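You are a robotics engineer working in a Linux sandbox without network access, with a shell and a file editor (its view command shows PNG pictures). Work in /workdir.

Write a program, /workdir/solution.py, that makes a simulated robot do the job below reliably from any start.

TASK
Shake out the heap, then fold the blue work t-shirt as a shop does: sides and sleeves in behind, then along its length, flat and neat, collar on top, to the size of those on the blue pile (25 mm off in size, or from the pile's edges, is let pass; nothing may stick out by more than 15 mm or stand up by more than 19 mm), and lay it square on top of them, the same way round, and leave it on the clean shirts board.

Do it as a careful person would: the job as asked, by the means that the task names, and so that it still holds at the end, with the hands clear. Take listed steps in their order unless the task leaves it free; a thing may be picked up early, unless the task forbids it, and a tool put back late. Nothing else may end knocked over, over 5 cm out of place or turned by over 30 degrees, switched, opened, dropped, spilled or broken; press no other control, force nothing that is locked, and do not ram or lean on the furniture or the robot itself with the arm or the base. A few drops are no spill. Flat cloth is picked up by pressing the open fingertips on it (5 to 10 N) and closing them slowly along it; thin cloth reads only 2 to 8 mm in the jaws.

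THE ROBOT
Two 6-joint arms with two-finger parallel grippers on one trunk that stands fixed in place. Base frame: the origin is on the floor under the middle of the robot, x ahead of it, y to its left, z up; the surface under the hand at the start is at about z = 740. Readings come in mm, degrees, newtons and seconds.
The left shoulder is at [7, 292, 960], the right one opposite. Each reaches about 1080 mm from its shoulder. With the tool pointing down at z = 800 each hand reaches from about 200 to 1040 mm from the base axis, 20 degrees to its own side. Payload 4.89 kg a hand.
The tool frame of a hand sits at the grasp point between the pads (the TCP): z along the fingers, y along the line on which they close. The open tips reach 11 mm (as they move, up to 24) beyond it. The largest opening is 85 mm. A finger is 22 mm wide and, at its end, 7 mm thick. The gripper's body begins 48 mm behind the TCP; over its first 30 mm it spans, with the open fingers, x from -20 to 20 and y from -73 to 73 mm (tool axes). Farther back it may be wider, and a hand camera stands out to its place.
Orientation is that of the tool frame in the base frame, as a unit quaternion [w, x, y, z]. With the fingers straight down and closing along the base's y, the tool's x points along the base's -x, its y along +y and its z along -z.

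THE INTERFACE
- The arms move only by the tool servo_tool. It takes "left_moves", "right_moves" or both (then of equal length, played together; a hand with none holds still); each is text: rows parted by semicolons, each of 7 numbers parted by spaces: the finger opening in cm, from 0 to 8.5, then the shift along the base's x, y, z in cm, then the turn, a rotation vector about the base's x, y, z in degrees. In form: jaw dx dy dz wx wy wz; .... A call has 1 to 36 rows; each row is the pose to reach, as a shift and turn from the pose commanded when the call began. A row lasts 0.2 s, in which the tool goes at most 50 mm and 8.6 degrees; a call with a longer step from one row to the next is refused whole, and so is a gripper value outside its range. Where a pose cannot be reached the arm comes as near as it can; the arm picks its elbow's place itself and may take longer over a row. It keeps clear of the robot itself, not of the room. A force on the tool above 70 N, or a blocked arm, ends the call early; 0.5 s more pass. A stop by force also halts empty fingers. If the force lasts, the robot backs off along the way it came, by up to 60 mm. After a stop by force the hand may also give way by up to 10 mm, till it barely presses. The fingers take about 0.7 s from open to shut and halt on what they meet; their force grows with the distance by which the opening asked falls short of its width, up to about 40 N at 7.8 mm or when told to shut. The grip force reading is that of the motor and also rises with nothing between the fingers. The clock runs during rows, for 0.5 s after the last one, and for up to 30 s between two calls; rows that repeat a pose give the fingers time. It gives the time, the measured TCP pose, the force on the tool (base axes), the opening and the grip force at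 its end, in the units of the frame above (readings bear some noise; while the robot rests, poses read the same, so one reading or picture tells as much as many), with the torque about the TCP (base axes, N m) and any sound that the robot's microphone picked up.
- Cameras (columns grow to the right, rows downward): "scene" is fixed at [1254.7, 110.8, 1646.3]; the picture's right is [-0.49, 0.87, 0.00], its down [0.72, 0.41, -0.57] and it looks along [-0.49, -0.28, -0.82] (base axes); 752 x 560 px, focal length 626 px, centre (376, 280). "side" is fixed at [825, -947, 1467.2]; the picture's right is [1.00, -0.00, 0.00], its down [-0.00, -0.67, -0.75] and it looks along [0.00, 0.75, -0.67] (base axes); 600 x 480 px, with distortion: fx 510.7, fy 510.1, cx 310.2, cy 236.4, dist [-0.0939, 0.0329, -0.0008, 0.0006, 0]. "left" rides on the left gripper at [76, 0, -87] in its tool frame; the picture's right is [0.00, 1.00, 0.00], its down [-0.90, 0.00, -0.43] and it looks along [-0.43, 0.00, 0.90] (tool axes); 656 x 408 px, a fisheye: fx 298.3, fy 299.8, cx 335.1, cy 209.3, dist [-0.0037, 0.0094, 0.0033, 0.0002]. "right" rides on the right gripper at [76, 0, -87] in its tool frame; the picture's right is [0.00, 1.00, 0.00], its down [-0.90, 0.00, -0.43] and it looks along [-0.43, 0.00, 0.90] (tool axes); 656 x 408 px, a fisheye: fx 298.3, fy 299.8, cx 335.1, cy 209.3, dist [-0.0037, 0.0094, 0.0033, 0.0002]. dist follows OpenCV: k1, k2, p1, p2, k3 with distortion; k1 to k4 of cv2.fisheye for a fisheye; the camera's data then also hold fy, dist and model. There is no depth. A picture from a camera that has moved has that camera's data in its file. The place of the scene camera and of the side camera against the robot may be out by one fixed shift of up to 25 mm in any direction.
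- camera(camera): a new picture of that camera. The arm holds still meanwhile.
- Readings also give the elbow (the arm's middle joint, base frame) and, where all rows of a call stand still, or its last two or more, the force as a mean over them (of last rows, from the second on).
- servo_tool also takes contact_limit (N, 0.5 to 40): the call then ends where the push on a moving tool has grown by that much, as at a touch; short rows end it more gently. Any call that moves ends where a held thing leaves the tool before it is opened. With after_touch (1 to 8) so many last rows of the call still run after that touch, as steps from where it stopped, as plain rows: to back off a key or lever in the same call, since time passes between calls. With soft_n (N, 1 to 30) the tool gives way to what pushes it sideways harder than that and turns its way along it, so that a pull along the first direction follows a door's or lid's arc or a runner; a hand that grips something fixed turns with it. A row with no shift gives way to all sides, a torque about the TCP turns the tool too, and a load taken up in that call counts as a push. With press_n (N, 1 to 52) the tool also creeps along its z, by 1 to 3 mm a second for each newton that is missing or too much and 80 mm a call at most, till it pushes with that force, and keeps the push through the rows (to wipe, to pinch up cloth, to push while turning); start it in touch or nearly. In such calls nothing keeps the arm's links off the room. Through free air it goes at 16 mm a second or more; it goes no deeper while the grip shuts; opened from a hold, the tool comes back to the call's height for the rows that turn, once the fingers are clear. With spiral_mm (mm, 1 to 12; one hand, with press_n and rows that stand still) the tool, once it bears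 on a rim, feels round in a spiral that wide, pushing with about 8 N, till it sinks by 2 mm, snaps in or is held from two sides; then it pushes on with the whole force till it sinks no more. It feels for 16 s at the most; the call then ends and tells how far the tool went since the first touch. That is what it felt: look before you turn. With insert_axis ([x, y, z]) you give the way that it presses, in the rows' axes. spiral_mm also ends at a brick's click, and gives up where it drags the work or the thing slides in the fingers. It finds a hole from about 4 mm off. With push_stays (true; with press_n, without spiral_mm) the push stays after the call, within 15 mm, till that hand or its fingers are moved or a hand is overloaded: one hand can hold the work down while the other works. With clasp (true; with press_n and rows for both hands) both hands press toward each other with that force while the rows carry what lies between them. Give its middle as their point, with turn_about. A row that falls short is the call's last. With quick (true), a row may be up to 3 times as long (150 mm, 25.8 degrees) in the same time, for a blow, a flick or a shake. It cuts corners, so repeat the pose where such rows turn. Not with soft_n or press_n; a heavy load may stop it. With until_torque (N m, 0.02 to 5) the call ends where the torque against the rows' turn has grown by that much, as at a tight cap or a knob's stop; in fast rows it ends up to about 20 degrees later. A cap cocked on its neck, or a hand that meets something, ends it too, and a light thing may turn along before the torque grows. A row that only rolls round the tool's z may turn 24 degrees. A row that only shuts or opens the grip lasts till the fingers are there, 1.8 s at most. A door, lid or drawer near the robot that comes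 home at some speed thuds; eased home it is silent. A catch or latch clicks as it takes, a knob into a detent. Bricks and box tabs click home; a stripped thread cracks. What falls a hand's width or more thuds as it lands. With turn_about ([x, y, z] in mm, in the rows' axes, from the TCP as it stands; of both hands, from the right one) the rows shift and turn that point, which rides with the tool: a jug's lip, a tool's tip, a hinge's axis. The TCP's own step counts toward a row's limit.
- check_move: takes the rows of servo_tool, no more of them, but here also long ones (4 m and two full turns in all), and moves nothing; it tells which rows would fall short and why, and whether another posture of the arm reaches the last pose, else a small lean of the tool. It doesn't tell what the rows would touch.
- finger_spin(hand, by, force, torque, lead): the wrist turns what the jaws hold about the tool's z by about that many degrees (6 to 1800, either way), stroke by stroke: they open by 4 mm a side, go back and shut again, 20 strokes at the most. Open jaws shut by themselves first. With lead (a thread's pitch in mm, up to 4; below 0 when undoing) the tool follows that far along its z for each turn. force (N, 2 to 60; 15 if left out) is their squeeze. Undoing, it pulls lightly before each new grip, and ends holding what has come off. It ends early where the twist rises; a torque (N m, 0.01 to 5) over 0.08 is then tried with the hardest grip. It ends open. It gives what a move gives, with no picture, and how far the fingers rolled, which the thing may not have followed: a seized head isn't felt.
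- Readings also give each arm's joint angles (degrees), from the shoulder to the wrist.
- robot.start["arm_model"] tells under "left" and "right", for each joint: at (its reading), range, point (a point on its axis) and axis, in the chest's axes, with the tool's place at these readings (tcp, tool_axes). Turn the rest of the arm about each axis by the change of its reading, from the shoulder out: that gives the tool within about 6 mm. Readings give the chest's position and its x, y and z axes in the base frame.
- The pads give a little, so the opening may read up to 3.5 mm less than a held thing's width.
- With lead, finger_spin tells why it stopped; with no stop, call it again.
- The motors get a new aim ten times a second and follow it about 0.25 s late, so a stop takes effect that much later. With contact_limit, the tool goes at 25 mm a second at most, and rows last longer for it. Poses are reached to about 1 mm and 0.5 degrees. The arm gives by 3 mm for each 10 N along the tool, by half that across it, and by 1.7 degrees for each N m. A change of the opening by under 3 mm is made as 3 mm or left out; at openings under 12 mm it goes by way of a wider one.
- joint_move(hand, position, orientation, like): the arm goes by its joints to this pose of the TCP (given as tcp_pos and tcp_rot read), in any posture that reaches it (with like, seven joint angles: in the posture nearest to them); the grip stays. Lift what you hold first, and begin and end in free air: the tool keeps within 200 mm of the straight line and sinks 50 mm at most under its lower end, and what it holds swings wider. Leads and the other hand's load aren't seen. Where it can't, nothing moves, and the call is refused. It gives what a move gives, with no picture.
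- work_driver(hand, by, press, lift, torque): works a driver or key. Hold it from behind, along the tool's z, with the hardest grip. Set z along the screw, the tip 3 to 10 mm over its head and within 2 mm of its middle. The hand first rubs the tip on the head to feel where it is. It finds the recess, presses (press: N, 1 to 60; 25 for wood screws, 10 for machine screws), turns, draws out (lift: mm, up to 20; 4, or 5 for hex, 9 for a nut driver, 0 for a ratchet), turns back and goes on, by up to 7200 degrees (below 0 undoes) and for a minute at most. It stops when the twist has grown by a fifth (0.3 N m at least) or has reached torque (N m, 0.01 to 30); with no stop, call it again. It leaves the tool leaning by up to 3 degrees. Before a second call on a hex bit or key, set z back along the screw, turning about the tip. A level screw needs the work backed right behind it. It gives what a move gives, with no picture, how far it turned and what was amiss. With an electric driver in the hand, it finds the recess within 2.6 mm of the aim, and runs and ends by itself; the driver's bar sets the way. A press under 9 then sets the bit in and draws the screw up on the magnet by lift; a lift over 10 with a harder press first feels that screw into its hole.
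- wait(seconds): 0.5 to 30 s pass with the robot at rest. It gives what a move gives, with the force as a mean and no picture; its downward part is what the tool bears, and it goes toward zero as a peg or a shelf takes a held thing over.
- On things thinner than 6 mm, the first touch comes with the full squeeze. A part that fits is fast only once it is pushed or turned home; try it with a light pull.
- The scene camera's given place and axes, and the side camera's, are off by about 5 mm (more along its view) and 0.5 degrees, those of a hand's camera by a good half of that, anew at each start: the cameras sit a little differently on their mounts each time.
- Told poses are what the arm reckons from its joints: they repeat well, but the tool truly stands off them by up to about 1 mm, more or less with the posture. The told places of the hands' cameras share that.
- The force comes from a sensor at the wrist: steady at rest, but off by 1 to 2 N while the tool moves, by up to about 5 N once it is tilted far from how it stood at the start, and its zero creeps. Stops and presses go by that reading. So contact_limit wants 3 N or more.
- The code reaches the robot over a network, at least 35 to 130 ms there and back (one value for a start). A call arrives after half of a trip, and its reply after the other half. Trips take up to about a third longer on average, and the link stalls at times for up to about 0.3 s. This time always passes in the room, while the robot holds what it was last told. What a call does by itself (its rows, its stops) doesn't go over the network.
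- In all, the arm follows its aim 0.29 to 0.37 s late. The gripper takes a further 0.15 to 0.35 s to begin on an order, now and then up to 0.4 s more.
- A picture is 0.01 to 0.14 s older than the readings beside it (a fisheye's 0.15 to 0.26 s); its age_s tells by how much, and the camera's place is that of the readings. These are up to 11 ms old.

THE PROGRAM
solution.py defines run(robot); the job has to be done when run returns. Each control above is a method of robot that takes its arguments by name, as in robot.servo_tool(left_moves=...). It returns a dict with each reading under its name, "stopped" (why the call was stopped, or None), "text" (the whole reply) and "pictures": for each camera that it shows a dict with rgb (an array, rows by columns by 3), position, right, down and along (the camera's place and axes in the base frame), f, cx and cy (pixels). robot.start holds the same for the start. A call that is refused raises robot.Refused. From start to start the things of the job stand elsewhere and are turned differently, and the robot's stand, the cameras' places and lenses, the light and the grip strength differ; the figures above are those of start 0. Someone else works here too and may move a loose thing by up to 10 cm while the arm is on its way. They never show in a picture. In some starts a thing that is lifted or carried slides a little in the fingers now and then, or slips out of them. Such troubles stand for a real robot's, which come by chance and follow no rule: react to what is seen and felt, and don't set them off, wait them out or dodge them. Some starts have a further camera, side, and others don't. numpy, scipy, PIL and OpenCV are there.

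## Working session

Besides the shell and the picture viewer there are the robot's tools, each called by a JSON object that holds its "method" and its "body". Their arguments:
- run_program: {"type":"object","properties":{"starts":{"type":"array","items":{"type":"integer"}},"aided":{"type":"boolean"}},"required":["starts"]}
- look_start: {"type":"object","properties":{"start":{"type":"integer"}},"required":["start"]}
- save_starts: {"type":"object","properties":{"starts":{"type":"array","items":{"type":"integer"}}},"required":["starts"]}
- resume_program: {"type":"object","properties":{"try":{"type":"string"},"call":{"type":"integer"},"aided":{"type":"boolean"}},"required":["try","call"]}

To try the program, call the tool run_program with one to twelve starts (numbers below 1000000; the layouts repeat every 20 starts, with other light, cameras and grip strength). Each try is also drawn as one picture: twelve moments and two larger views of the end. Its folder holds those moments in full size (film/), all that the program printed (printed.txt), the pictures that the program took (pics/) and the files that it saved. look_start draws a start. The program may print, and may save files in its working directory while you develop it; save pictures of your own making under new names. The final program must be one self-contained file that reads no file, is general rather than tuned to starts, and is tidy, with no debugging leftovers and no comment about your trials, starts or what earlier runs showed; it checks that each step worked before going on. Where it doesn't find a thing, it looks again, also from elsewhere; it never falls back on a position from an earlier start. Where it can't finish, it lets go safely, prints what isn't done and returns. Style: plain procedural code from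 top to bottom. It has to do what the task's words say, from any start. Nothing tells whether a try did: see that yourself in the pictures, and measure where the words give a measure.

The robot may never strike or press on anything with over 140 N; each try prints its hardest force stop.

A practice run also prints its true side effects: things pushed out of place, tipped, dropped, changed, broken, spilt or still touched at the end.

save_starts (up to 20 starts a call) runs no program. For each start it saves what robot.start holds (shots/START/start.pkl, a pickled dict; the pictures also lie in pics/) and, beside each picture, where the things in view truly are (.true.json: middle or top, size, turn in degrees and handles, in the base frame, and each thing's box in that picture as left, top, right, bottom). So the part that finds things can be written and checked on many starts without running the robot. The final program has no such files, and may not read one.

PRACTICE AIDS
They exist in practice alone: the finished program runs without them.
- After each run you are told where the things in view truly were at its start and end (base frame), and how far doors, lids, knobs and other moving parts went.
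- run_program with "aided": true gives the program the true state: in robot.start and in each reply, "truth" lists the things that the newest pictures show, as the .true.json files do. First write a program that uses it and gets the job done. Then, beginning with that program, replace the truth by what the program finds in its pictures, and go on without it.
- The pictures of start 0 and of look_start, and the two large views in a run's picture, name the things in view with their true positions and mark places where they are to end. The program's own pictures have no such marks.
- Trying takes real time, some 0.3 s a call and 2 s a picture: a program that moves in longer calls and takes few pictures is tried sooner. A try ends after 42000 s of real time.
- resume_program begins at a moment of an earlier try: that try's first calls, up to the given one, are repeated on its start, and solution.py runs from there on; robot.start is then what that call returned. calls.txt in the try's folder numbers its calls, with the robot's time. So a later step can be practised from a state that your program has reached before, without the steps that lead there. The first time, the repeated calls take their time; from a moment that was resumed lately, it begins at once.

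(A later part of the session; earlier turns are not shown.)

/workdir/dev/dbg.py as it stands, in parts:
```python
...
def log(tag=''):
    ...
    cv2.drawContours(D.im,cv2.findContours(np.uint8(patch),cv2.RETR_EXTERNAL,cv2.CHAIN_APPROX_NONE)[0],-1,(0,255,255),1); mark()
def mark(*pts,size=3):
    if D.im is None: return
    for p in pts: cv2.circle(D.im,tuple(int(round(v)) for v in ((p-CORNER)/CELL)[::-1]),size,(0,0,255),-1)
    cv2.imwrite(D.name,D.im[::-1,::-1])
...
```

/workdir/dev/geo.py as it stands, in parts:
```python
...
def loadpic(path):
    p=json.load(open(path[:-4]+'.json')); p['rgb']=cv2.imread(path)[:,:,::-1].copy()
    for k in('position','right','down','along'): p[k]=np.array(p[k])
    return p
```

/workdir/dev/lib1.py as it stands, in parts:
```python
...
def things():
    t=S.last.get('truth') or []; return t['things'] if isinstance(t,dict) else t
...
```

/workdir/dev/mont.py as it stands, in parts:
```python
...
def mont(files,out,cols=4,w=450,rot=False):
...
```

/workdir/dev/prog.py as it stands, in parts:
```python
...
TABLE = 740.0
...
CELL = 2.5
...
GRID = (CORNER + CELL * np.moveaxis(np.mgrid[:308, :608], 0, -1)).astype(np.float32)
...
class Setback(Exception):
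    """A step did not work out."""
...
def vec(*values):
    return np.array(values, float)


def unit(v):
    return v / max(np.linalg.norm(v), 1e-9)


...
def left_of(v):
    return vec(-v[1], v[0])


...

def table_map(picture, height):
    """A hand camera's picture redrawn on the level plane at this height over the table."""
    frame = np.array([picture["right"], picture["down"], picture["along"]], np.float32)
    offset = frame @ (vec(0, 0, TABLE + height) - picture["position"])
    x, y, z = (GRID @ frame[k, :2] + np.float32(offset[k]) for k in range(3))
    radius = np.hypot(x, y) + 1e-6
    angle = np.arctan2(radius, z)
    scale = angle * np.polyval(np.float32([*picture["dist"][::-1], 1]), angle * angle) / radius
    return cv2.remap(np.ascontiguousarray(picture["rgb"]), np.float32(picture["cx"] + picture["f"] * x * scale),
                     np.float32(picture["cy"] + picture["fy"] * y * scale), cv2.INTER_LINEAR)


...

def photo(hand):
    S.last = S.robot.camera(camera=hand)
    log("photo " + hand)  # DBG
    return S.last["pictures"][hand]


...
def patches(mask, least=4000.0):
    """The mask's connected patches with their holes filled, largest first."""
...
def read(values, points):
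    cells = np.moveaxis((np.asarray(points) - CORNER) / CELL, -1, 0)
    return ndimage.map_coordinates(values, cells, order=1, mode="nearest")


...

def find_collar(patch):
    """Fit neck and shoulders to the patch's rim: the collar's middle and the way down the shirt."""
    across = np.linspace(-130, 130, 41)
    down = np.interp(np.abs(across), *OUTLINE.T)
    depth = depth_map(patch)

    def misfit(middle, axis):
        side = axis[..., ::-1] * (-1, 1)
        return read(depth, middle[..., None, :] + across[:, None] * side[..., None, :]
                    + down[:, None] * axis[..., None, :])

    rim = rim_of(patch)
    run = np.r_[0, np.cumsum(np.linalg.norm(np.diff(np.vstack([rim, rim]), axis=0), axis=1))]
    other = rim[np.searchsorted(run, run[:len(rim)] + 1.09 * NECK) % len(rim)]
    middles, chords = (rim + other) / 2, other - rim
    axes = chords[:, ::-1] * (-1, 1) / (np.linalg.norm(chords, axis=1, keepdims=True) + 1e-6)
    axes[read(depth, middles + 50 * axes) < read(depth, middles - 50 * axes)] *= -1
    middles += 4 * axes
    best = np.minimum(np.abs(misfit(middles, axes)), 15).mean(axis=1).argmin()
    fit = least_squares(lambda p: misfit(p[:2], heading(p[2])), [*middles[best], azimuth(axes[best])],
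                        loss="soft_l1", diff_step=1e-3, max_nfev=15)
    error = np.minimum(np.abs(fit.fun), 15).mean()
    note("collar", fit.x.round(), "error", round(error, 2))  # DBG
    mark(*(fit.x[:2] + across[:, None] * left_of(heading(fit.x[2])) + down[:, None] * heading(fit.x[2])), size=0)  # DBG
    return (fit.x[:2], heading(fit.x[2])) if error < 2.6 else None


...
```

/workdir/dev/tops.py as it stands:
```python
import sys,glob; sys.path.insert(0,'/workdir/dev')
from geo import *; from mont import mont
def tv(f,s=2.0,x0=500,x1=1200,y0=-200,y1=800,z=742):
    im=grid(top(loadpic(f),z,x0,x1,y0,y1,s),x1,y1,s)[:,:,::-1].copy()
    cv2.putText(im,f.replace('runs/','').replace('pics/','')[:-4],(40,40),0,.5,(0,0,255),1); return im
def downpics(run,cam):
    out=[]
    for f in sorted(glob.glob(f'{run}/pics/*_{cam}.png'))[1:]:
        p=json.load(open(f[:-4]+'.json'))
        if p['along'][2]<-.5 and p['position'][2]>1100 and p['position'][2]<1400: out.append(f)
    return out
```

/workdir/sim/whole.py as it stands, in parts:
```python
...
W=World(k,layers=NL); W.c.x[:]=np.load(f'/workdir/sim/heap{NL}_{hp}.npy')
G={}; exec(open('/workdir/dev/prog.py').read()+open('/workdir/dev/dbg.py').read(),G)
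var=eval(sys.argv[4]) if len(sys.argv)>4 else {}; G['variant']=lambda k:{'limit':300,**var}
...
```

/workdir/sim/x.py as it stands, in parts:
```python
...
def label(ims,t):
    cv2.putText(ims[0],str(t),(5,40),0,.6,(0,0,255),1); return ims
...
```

View /workdir/v/m.png

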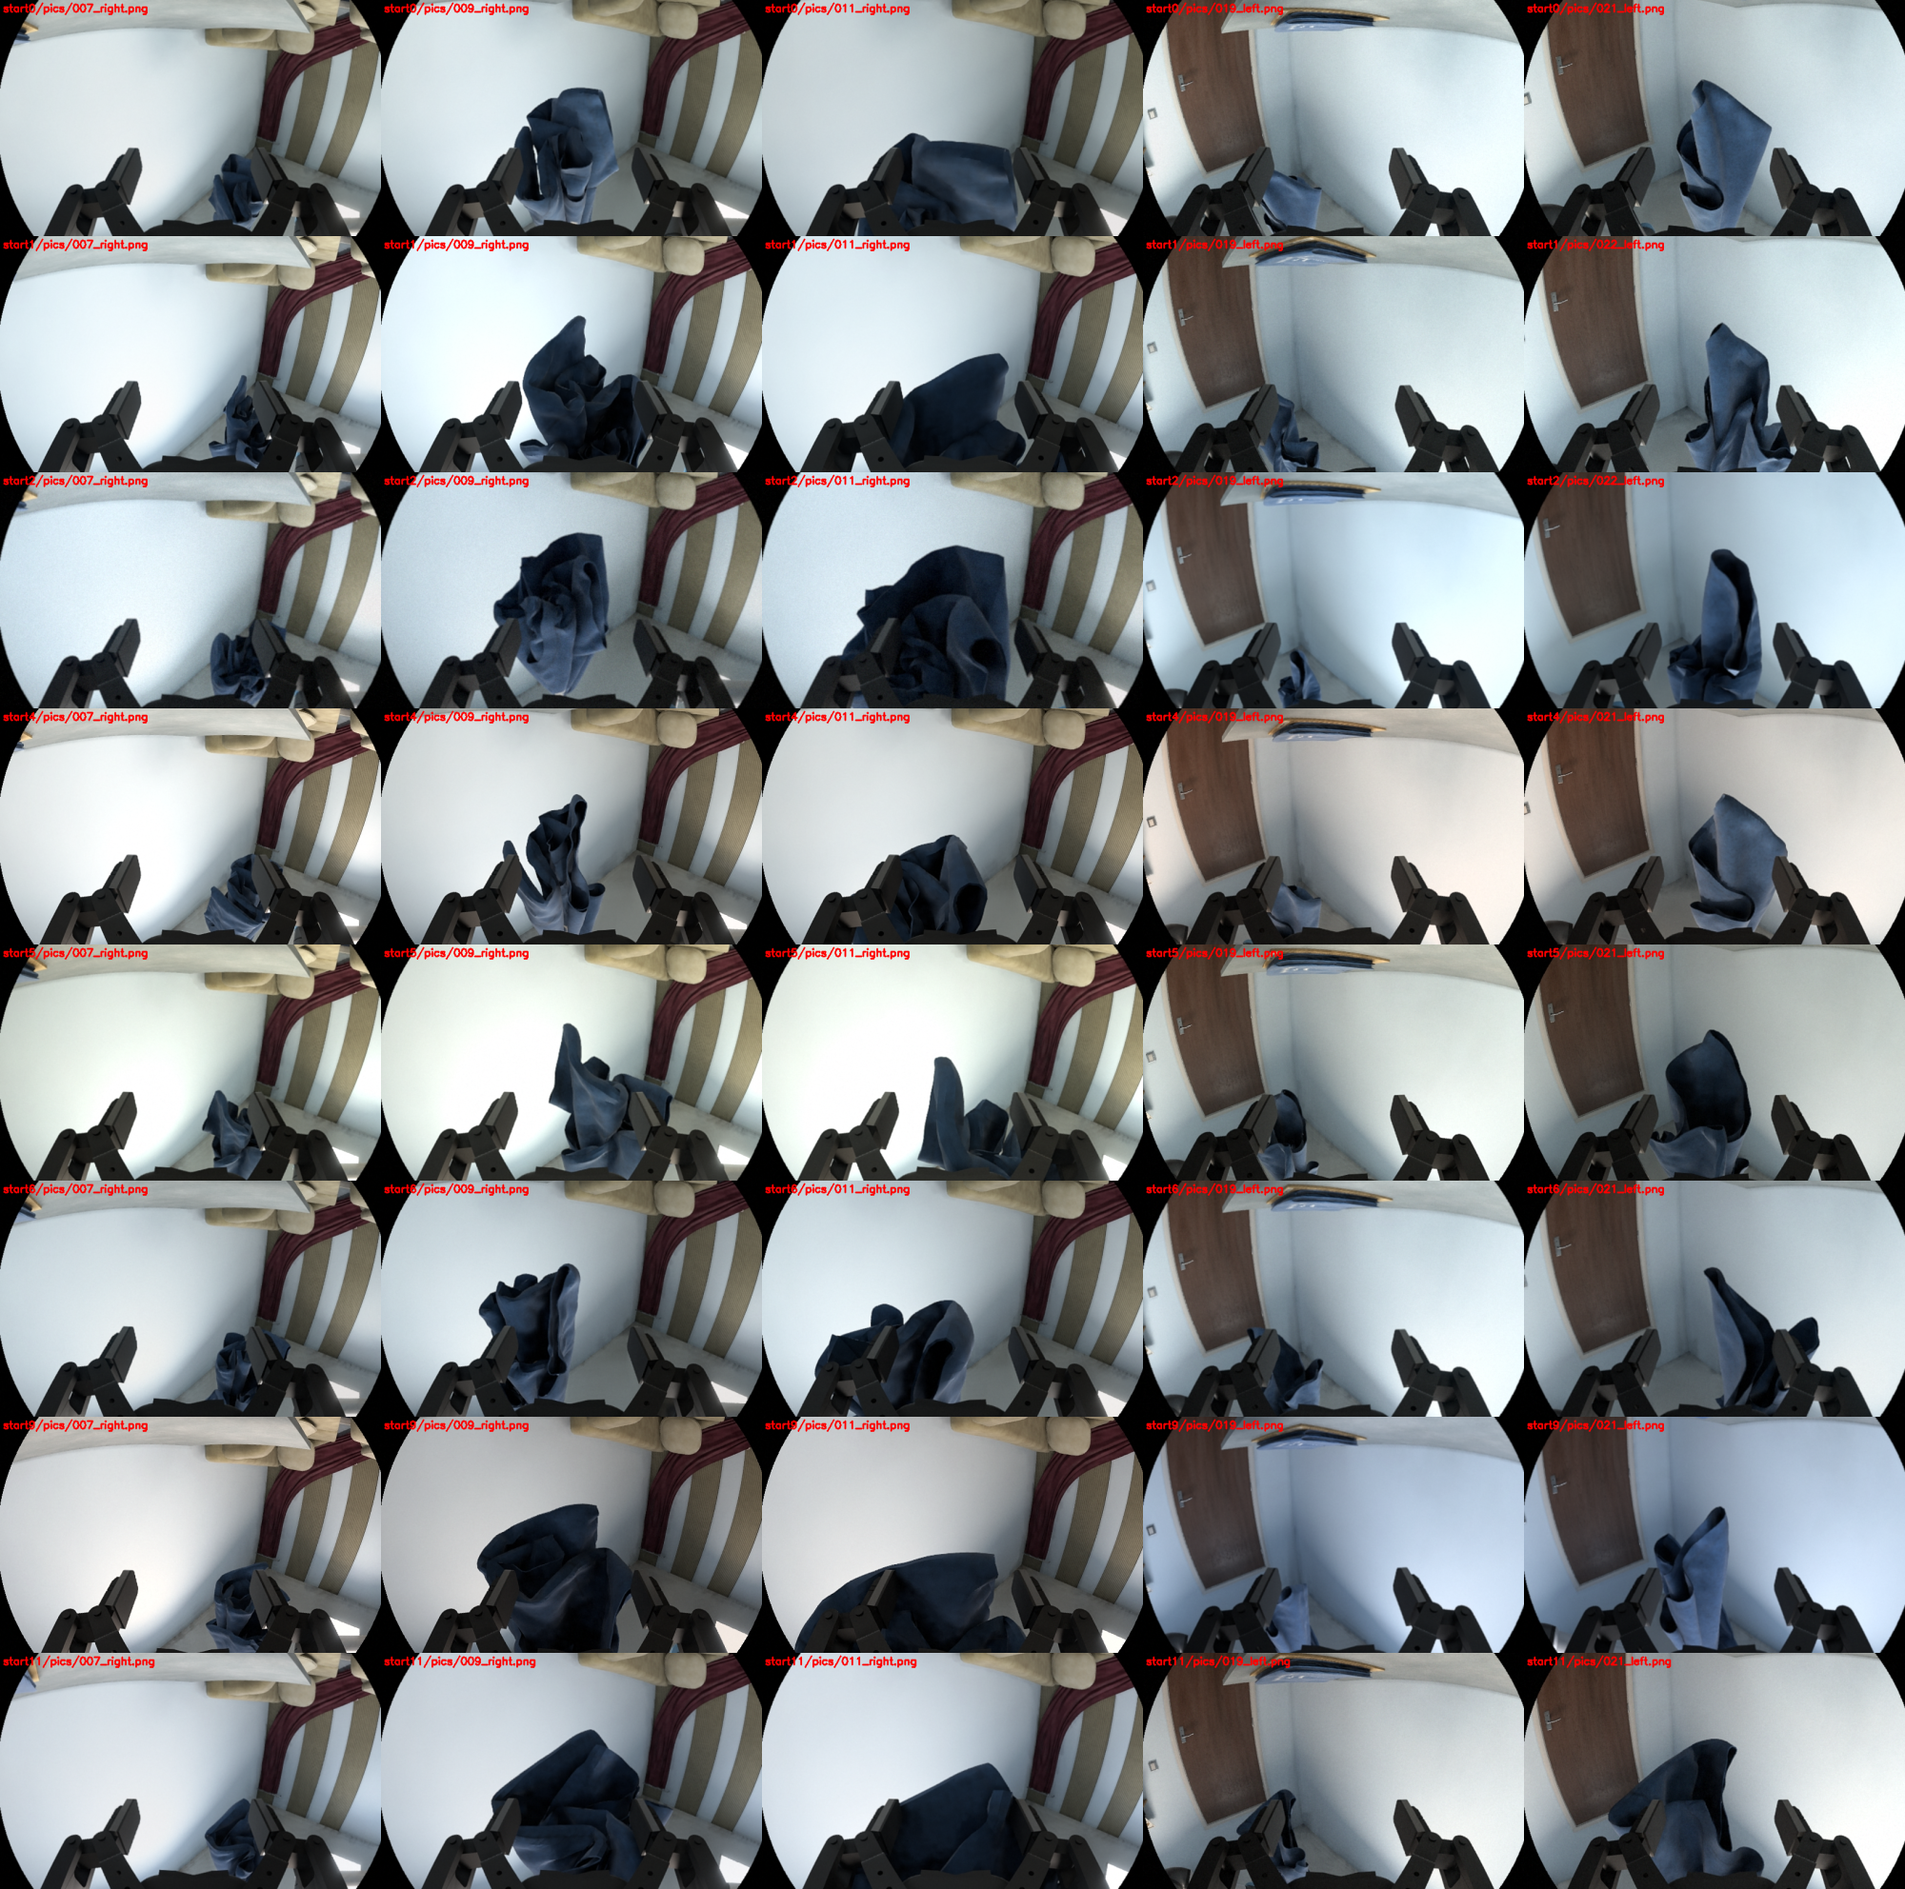

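```bash
cd /workdir; python3 - <<'E'
p=open('dev/prog.py').read()
a=p.index('def table_map('); b=p.index('def photo(')
p=p[:a]+'''def redraw(picture, points):
    """The colours that a hand camera's picture has at these points of the room."""
    frame = np.array([picture["right"], picture["down"], picture["along"]], np.float32)
    x, y, z = np.moveaxis((np.float32(points) - np.float32(picture["position"])) @ frame.T, -1, 0)
    radius = np.hypot(x, y) + 1e-6
    angle = np.arctan2(radius, z)
    scale = angle * np.polyval(np.float32([*picture["dist"][::-1], 1]), angle * angle) / radius
    columns, rows = picture["cx"] + picture["f"] * x * scale, picture["cy"] + picture["fy"] * y * scale
    return np.float32(cv2.remap(np.ascontiguousarray(picture["rgb"]), np.float32(columns),
                                np.float32(rows), cv2.INTER_LINEAR))


def relative(rgb):
    """Colours taken relative to the plain table or wall behind things."""
    some = rgb[::4, ::4].reshape(-1, 3)
    some = some[(some.min(axis=1) > 70) & (np.ptp(some, axis=1) < 0.25 * some.max(axis=1))]
    if len(some) < 100:
        raise Setback("a camera's view is blocked")
    return rgb / np.median(some, axis=0)


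def colours(picture, height=0.0):
    """A picture as a map of the level plane at this height over the table."""
    return relative(redraw(picture, np.dstack([GRID, np.full(GRID.shape[:2], TABLE + height, np.float32)])))


'''+p[b:]
a=p.index('def find_collar(')
p=p[:a]+'''def lowest_in(picture, axis):
    """The lowest end of the cloth that hangs round the upright line through `axis`: where the
    camera's ray to it crosses the upright plane through that line."""
    eye = np.asarray(picture["position"])
    side = np.r_[left_of(unit(axis - eye[:2])), 0]
    rise, across = CELL * np.mgrid[-20:100, -70:71]
    points = np.r_[axis, eye[2]] + rise[..., None] * Z + across[..., None] * side
    tone = cv2.GaussianBlur(relative(redraw(picture, points)), (0, 0), 0.8)
    cloth = (tone[..., 2] > 1.22 * tone[..., 0] + 0.015) & (tone[..., 1] < 0.55)
    found = patches(cloth, 1200)
    glance(tone, found)  # DBG
    if not found:
        return None
    cloth = np.any(found, axis=0)
    band = cloth & (rise <= rise[cloth].min() + 22)
    parts = ndimage.label(band)[0]
    end = points[parts == parts[band][0]]
    return vec(*end[:, :2].mean(axis=0), end[:, 2].min())


'''+p[a:]
open('dev/prog.py','w').write(p)
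d=open('dev/dbg.py').read()
d=d.replace("def mark(",'''def glance(tone,found):
    D.k+=1; im=np.ascontiguousarray(np.clip(tone[...,::-1]**.6*220,0,255).astype(np.uint8))
    for f in found: cv2.drawContours(im,cv2.findContours(np.uint8(f),cv2.RETR_EXTERNAL,cv2.CHAIN_APPROX_NONE)[0],-1,(0,255,255),1)
    D.side=im[::-1,::-1]; cv2.imwrite(f'tip{D.k:02d}_{D.n:03d}.png',D.side)
def mark(''')
open('dev/dbg.py','w').write(d)
E
cat > /tmp/v4.py <<'E'
import sys,glob,os,time,re; sys.path.insert(0,'/workdir/dev')
from tops import *
exec(open('/workdir/dev/prog.py').read()); exec(open('/workdir/dev/dbg.py').read())
D.file=sys.stdout; os.chdir('/tmp/w'); ims=[]
for k in (0,1,2,3,4,5,6,9,10,11):
    fs=[f for f in sorted(glob.glob(f'/workdir/runs/006_start{k}/pics/*.png'))[4:] if 'left' in f or 'right' in f]
    tips=[np.array(l.split('[')[1].split(']')[0].split(),float) for l in open(f'/workdir/runs/006_start{k}/log.txt') if l.startswith('tip')]
    for f,t in ((fs[0],tips[0]),(fs[1],tips[0]),(fs[4],tips[1]),(fs[5],tips[1])):
        pic=loadpic(f); e=lowest_in(pic,t[:2]); ims.append(D.side.copy()); print(k,f[-13:],None if e is None else (e-t).round(),(t-pic['position']).round())
mont(ims,'/workdir/v/m.png',8,240)
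E
python3 /tmp/v4.py | paste - - 
```

```text
0 007_right.png None [ 70. 324. 235.]	0 009_right.png [ 1. -1.  7.] [147. 155.  51.]
0 /019_left.png None [  45. -284.  209.]	0 /021_left.png [2. 1. 0.] [ 149. -172.   50.]
1 007_right.png None [150. 348. 238.]	1 009_right.png [ 0. -0. -1.] [154. 152.  51.]
1 /019_left.png None [  79. -333.  213.]	1 /022_left.png [2. 2. 8.] [ 152. -146.   50.]
2 007_right.png None [ 31. 315. 254.]	2 009_right.png [  0.  -0. -26.] [153. 156.  51.]
2 /019_left.png None [ 144. -313.  320.]	2 /022_left.png [ 5.  5. -6.] [ 152. -152.   51.]
3 007_right.png None [ 70. 322. 234.]	3 009_right.png [-0.  0.  1.] [149. 154.  51.]
3 /019_left.png None [  56. -267.  208.]	3 /021_left.png [ 4.  4. -2.] [ 147. -168.   52.]
4 007_right.png [ 61. -10.  -8.] [ 55. 321. 213.]	4 009_right.png [ 5. -5.  6.] [151. 153.  52.]
4 /019_left.png None [  42. -288.  203.]	4 /021_left.png [5. 5. 7.] [ 156. -140.   51.]
5 007_right.png None [160. 288. 232.]	5 009_right.png [ 5. -5. -1.] [151. 151.  51.]
5 /019_left.png None [ 121. -320.  205.]	5 /021_left.png [1. 1. 6.] [ 153. -165.   51.]
6 007_right.png None [ 36. 359. 240.]	6 009_right.png [ 7. -7.  6.] [159. 149.  49.]
6 /019_left.png None [  52. -377.  217.]	6 /021_left.png [3. 2. 9.] [ 154. -165.   51.]
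9 007_right.png None [108. 383. 239.]	9 009_right.png [ 10. -10.   9.] [151. 156.  51.]
9 /019_left.png [15.  6. -3.] [  90. -237.  210.]	9 /021_left.png [-3. -3.  8.] [ 150. -149.   52.]
10 007_right.png None [ 52. 270. 233.]	10 009_right.png [-15.  15. -19.] [154. 153.  52.]
10 /019_left.png None [  57. -262.  226.]	10 /021_left.png [-12. -12.   2.] [ 151. -145.   51.]
11 007_right.png None [165. 354. 267.]	11 009_right.png [-10.  10.  -4.] [151. 149.  49.]
11 /019_left.png [-17.  -7.  -6.] [ 142. -332.  211.]	11 /021_left.png [-11. -11.   4.] [ 153. -150.   51.]
```

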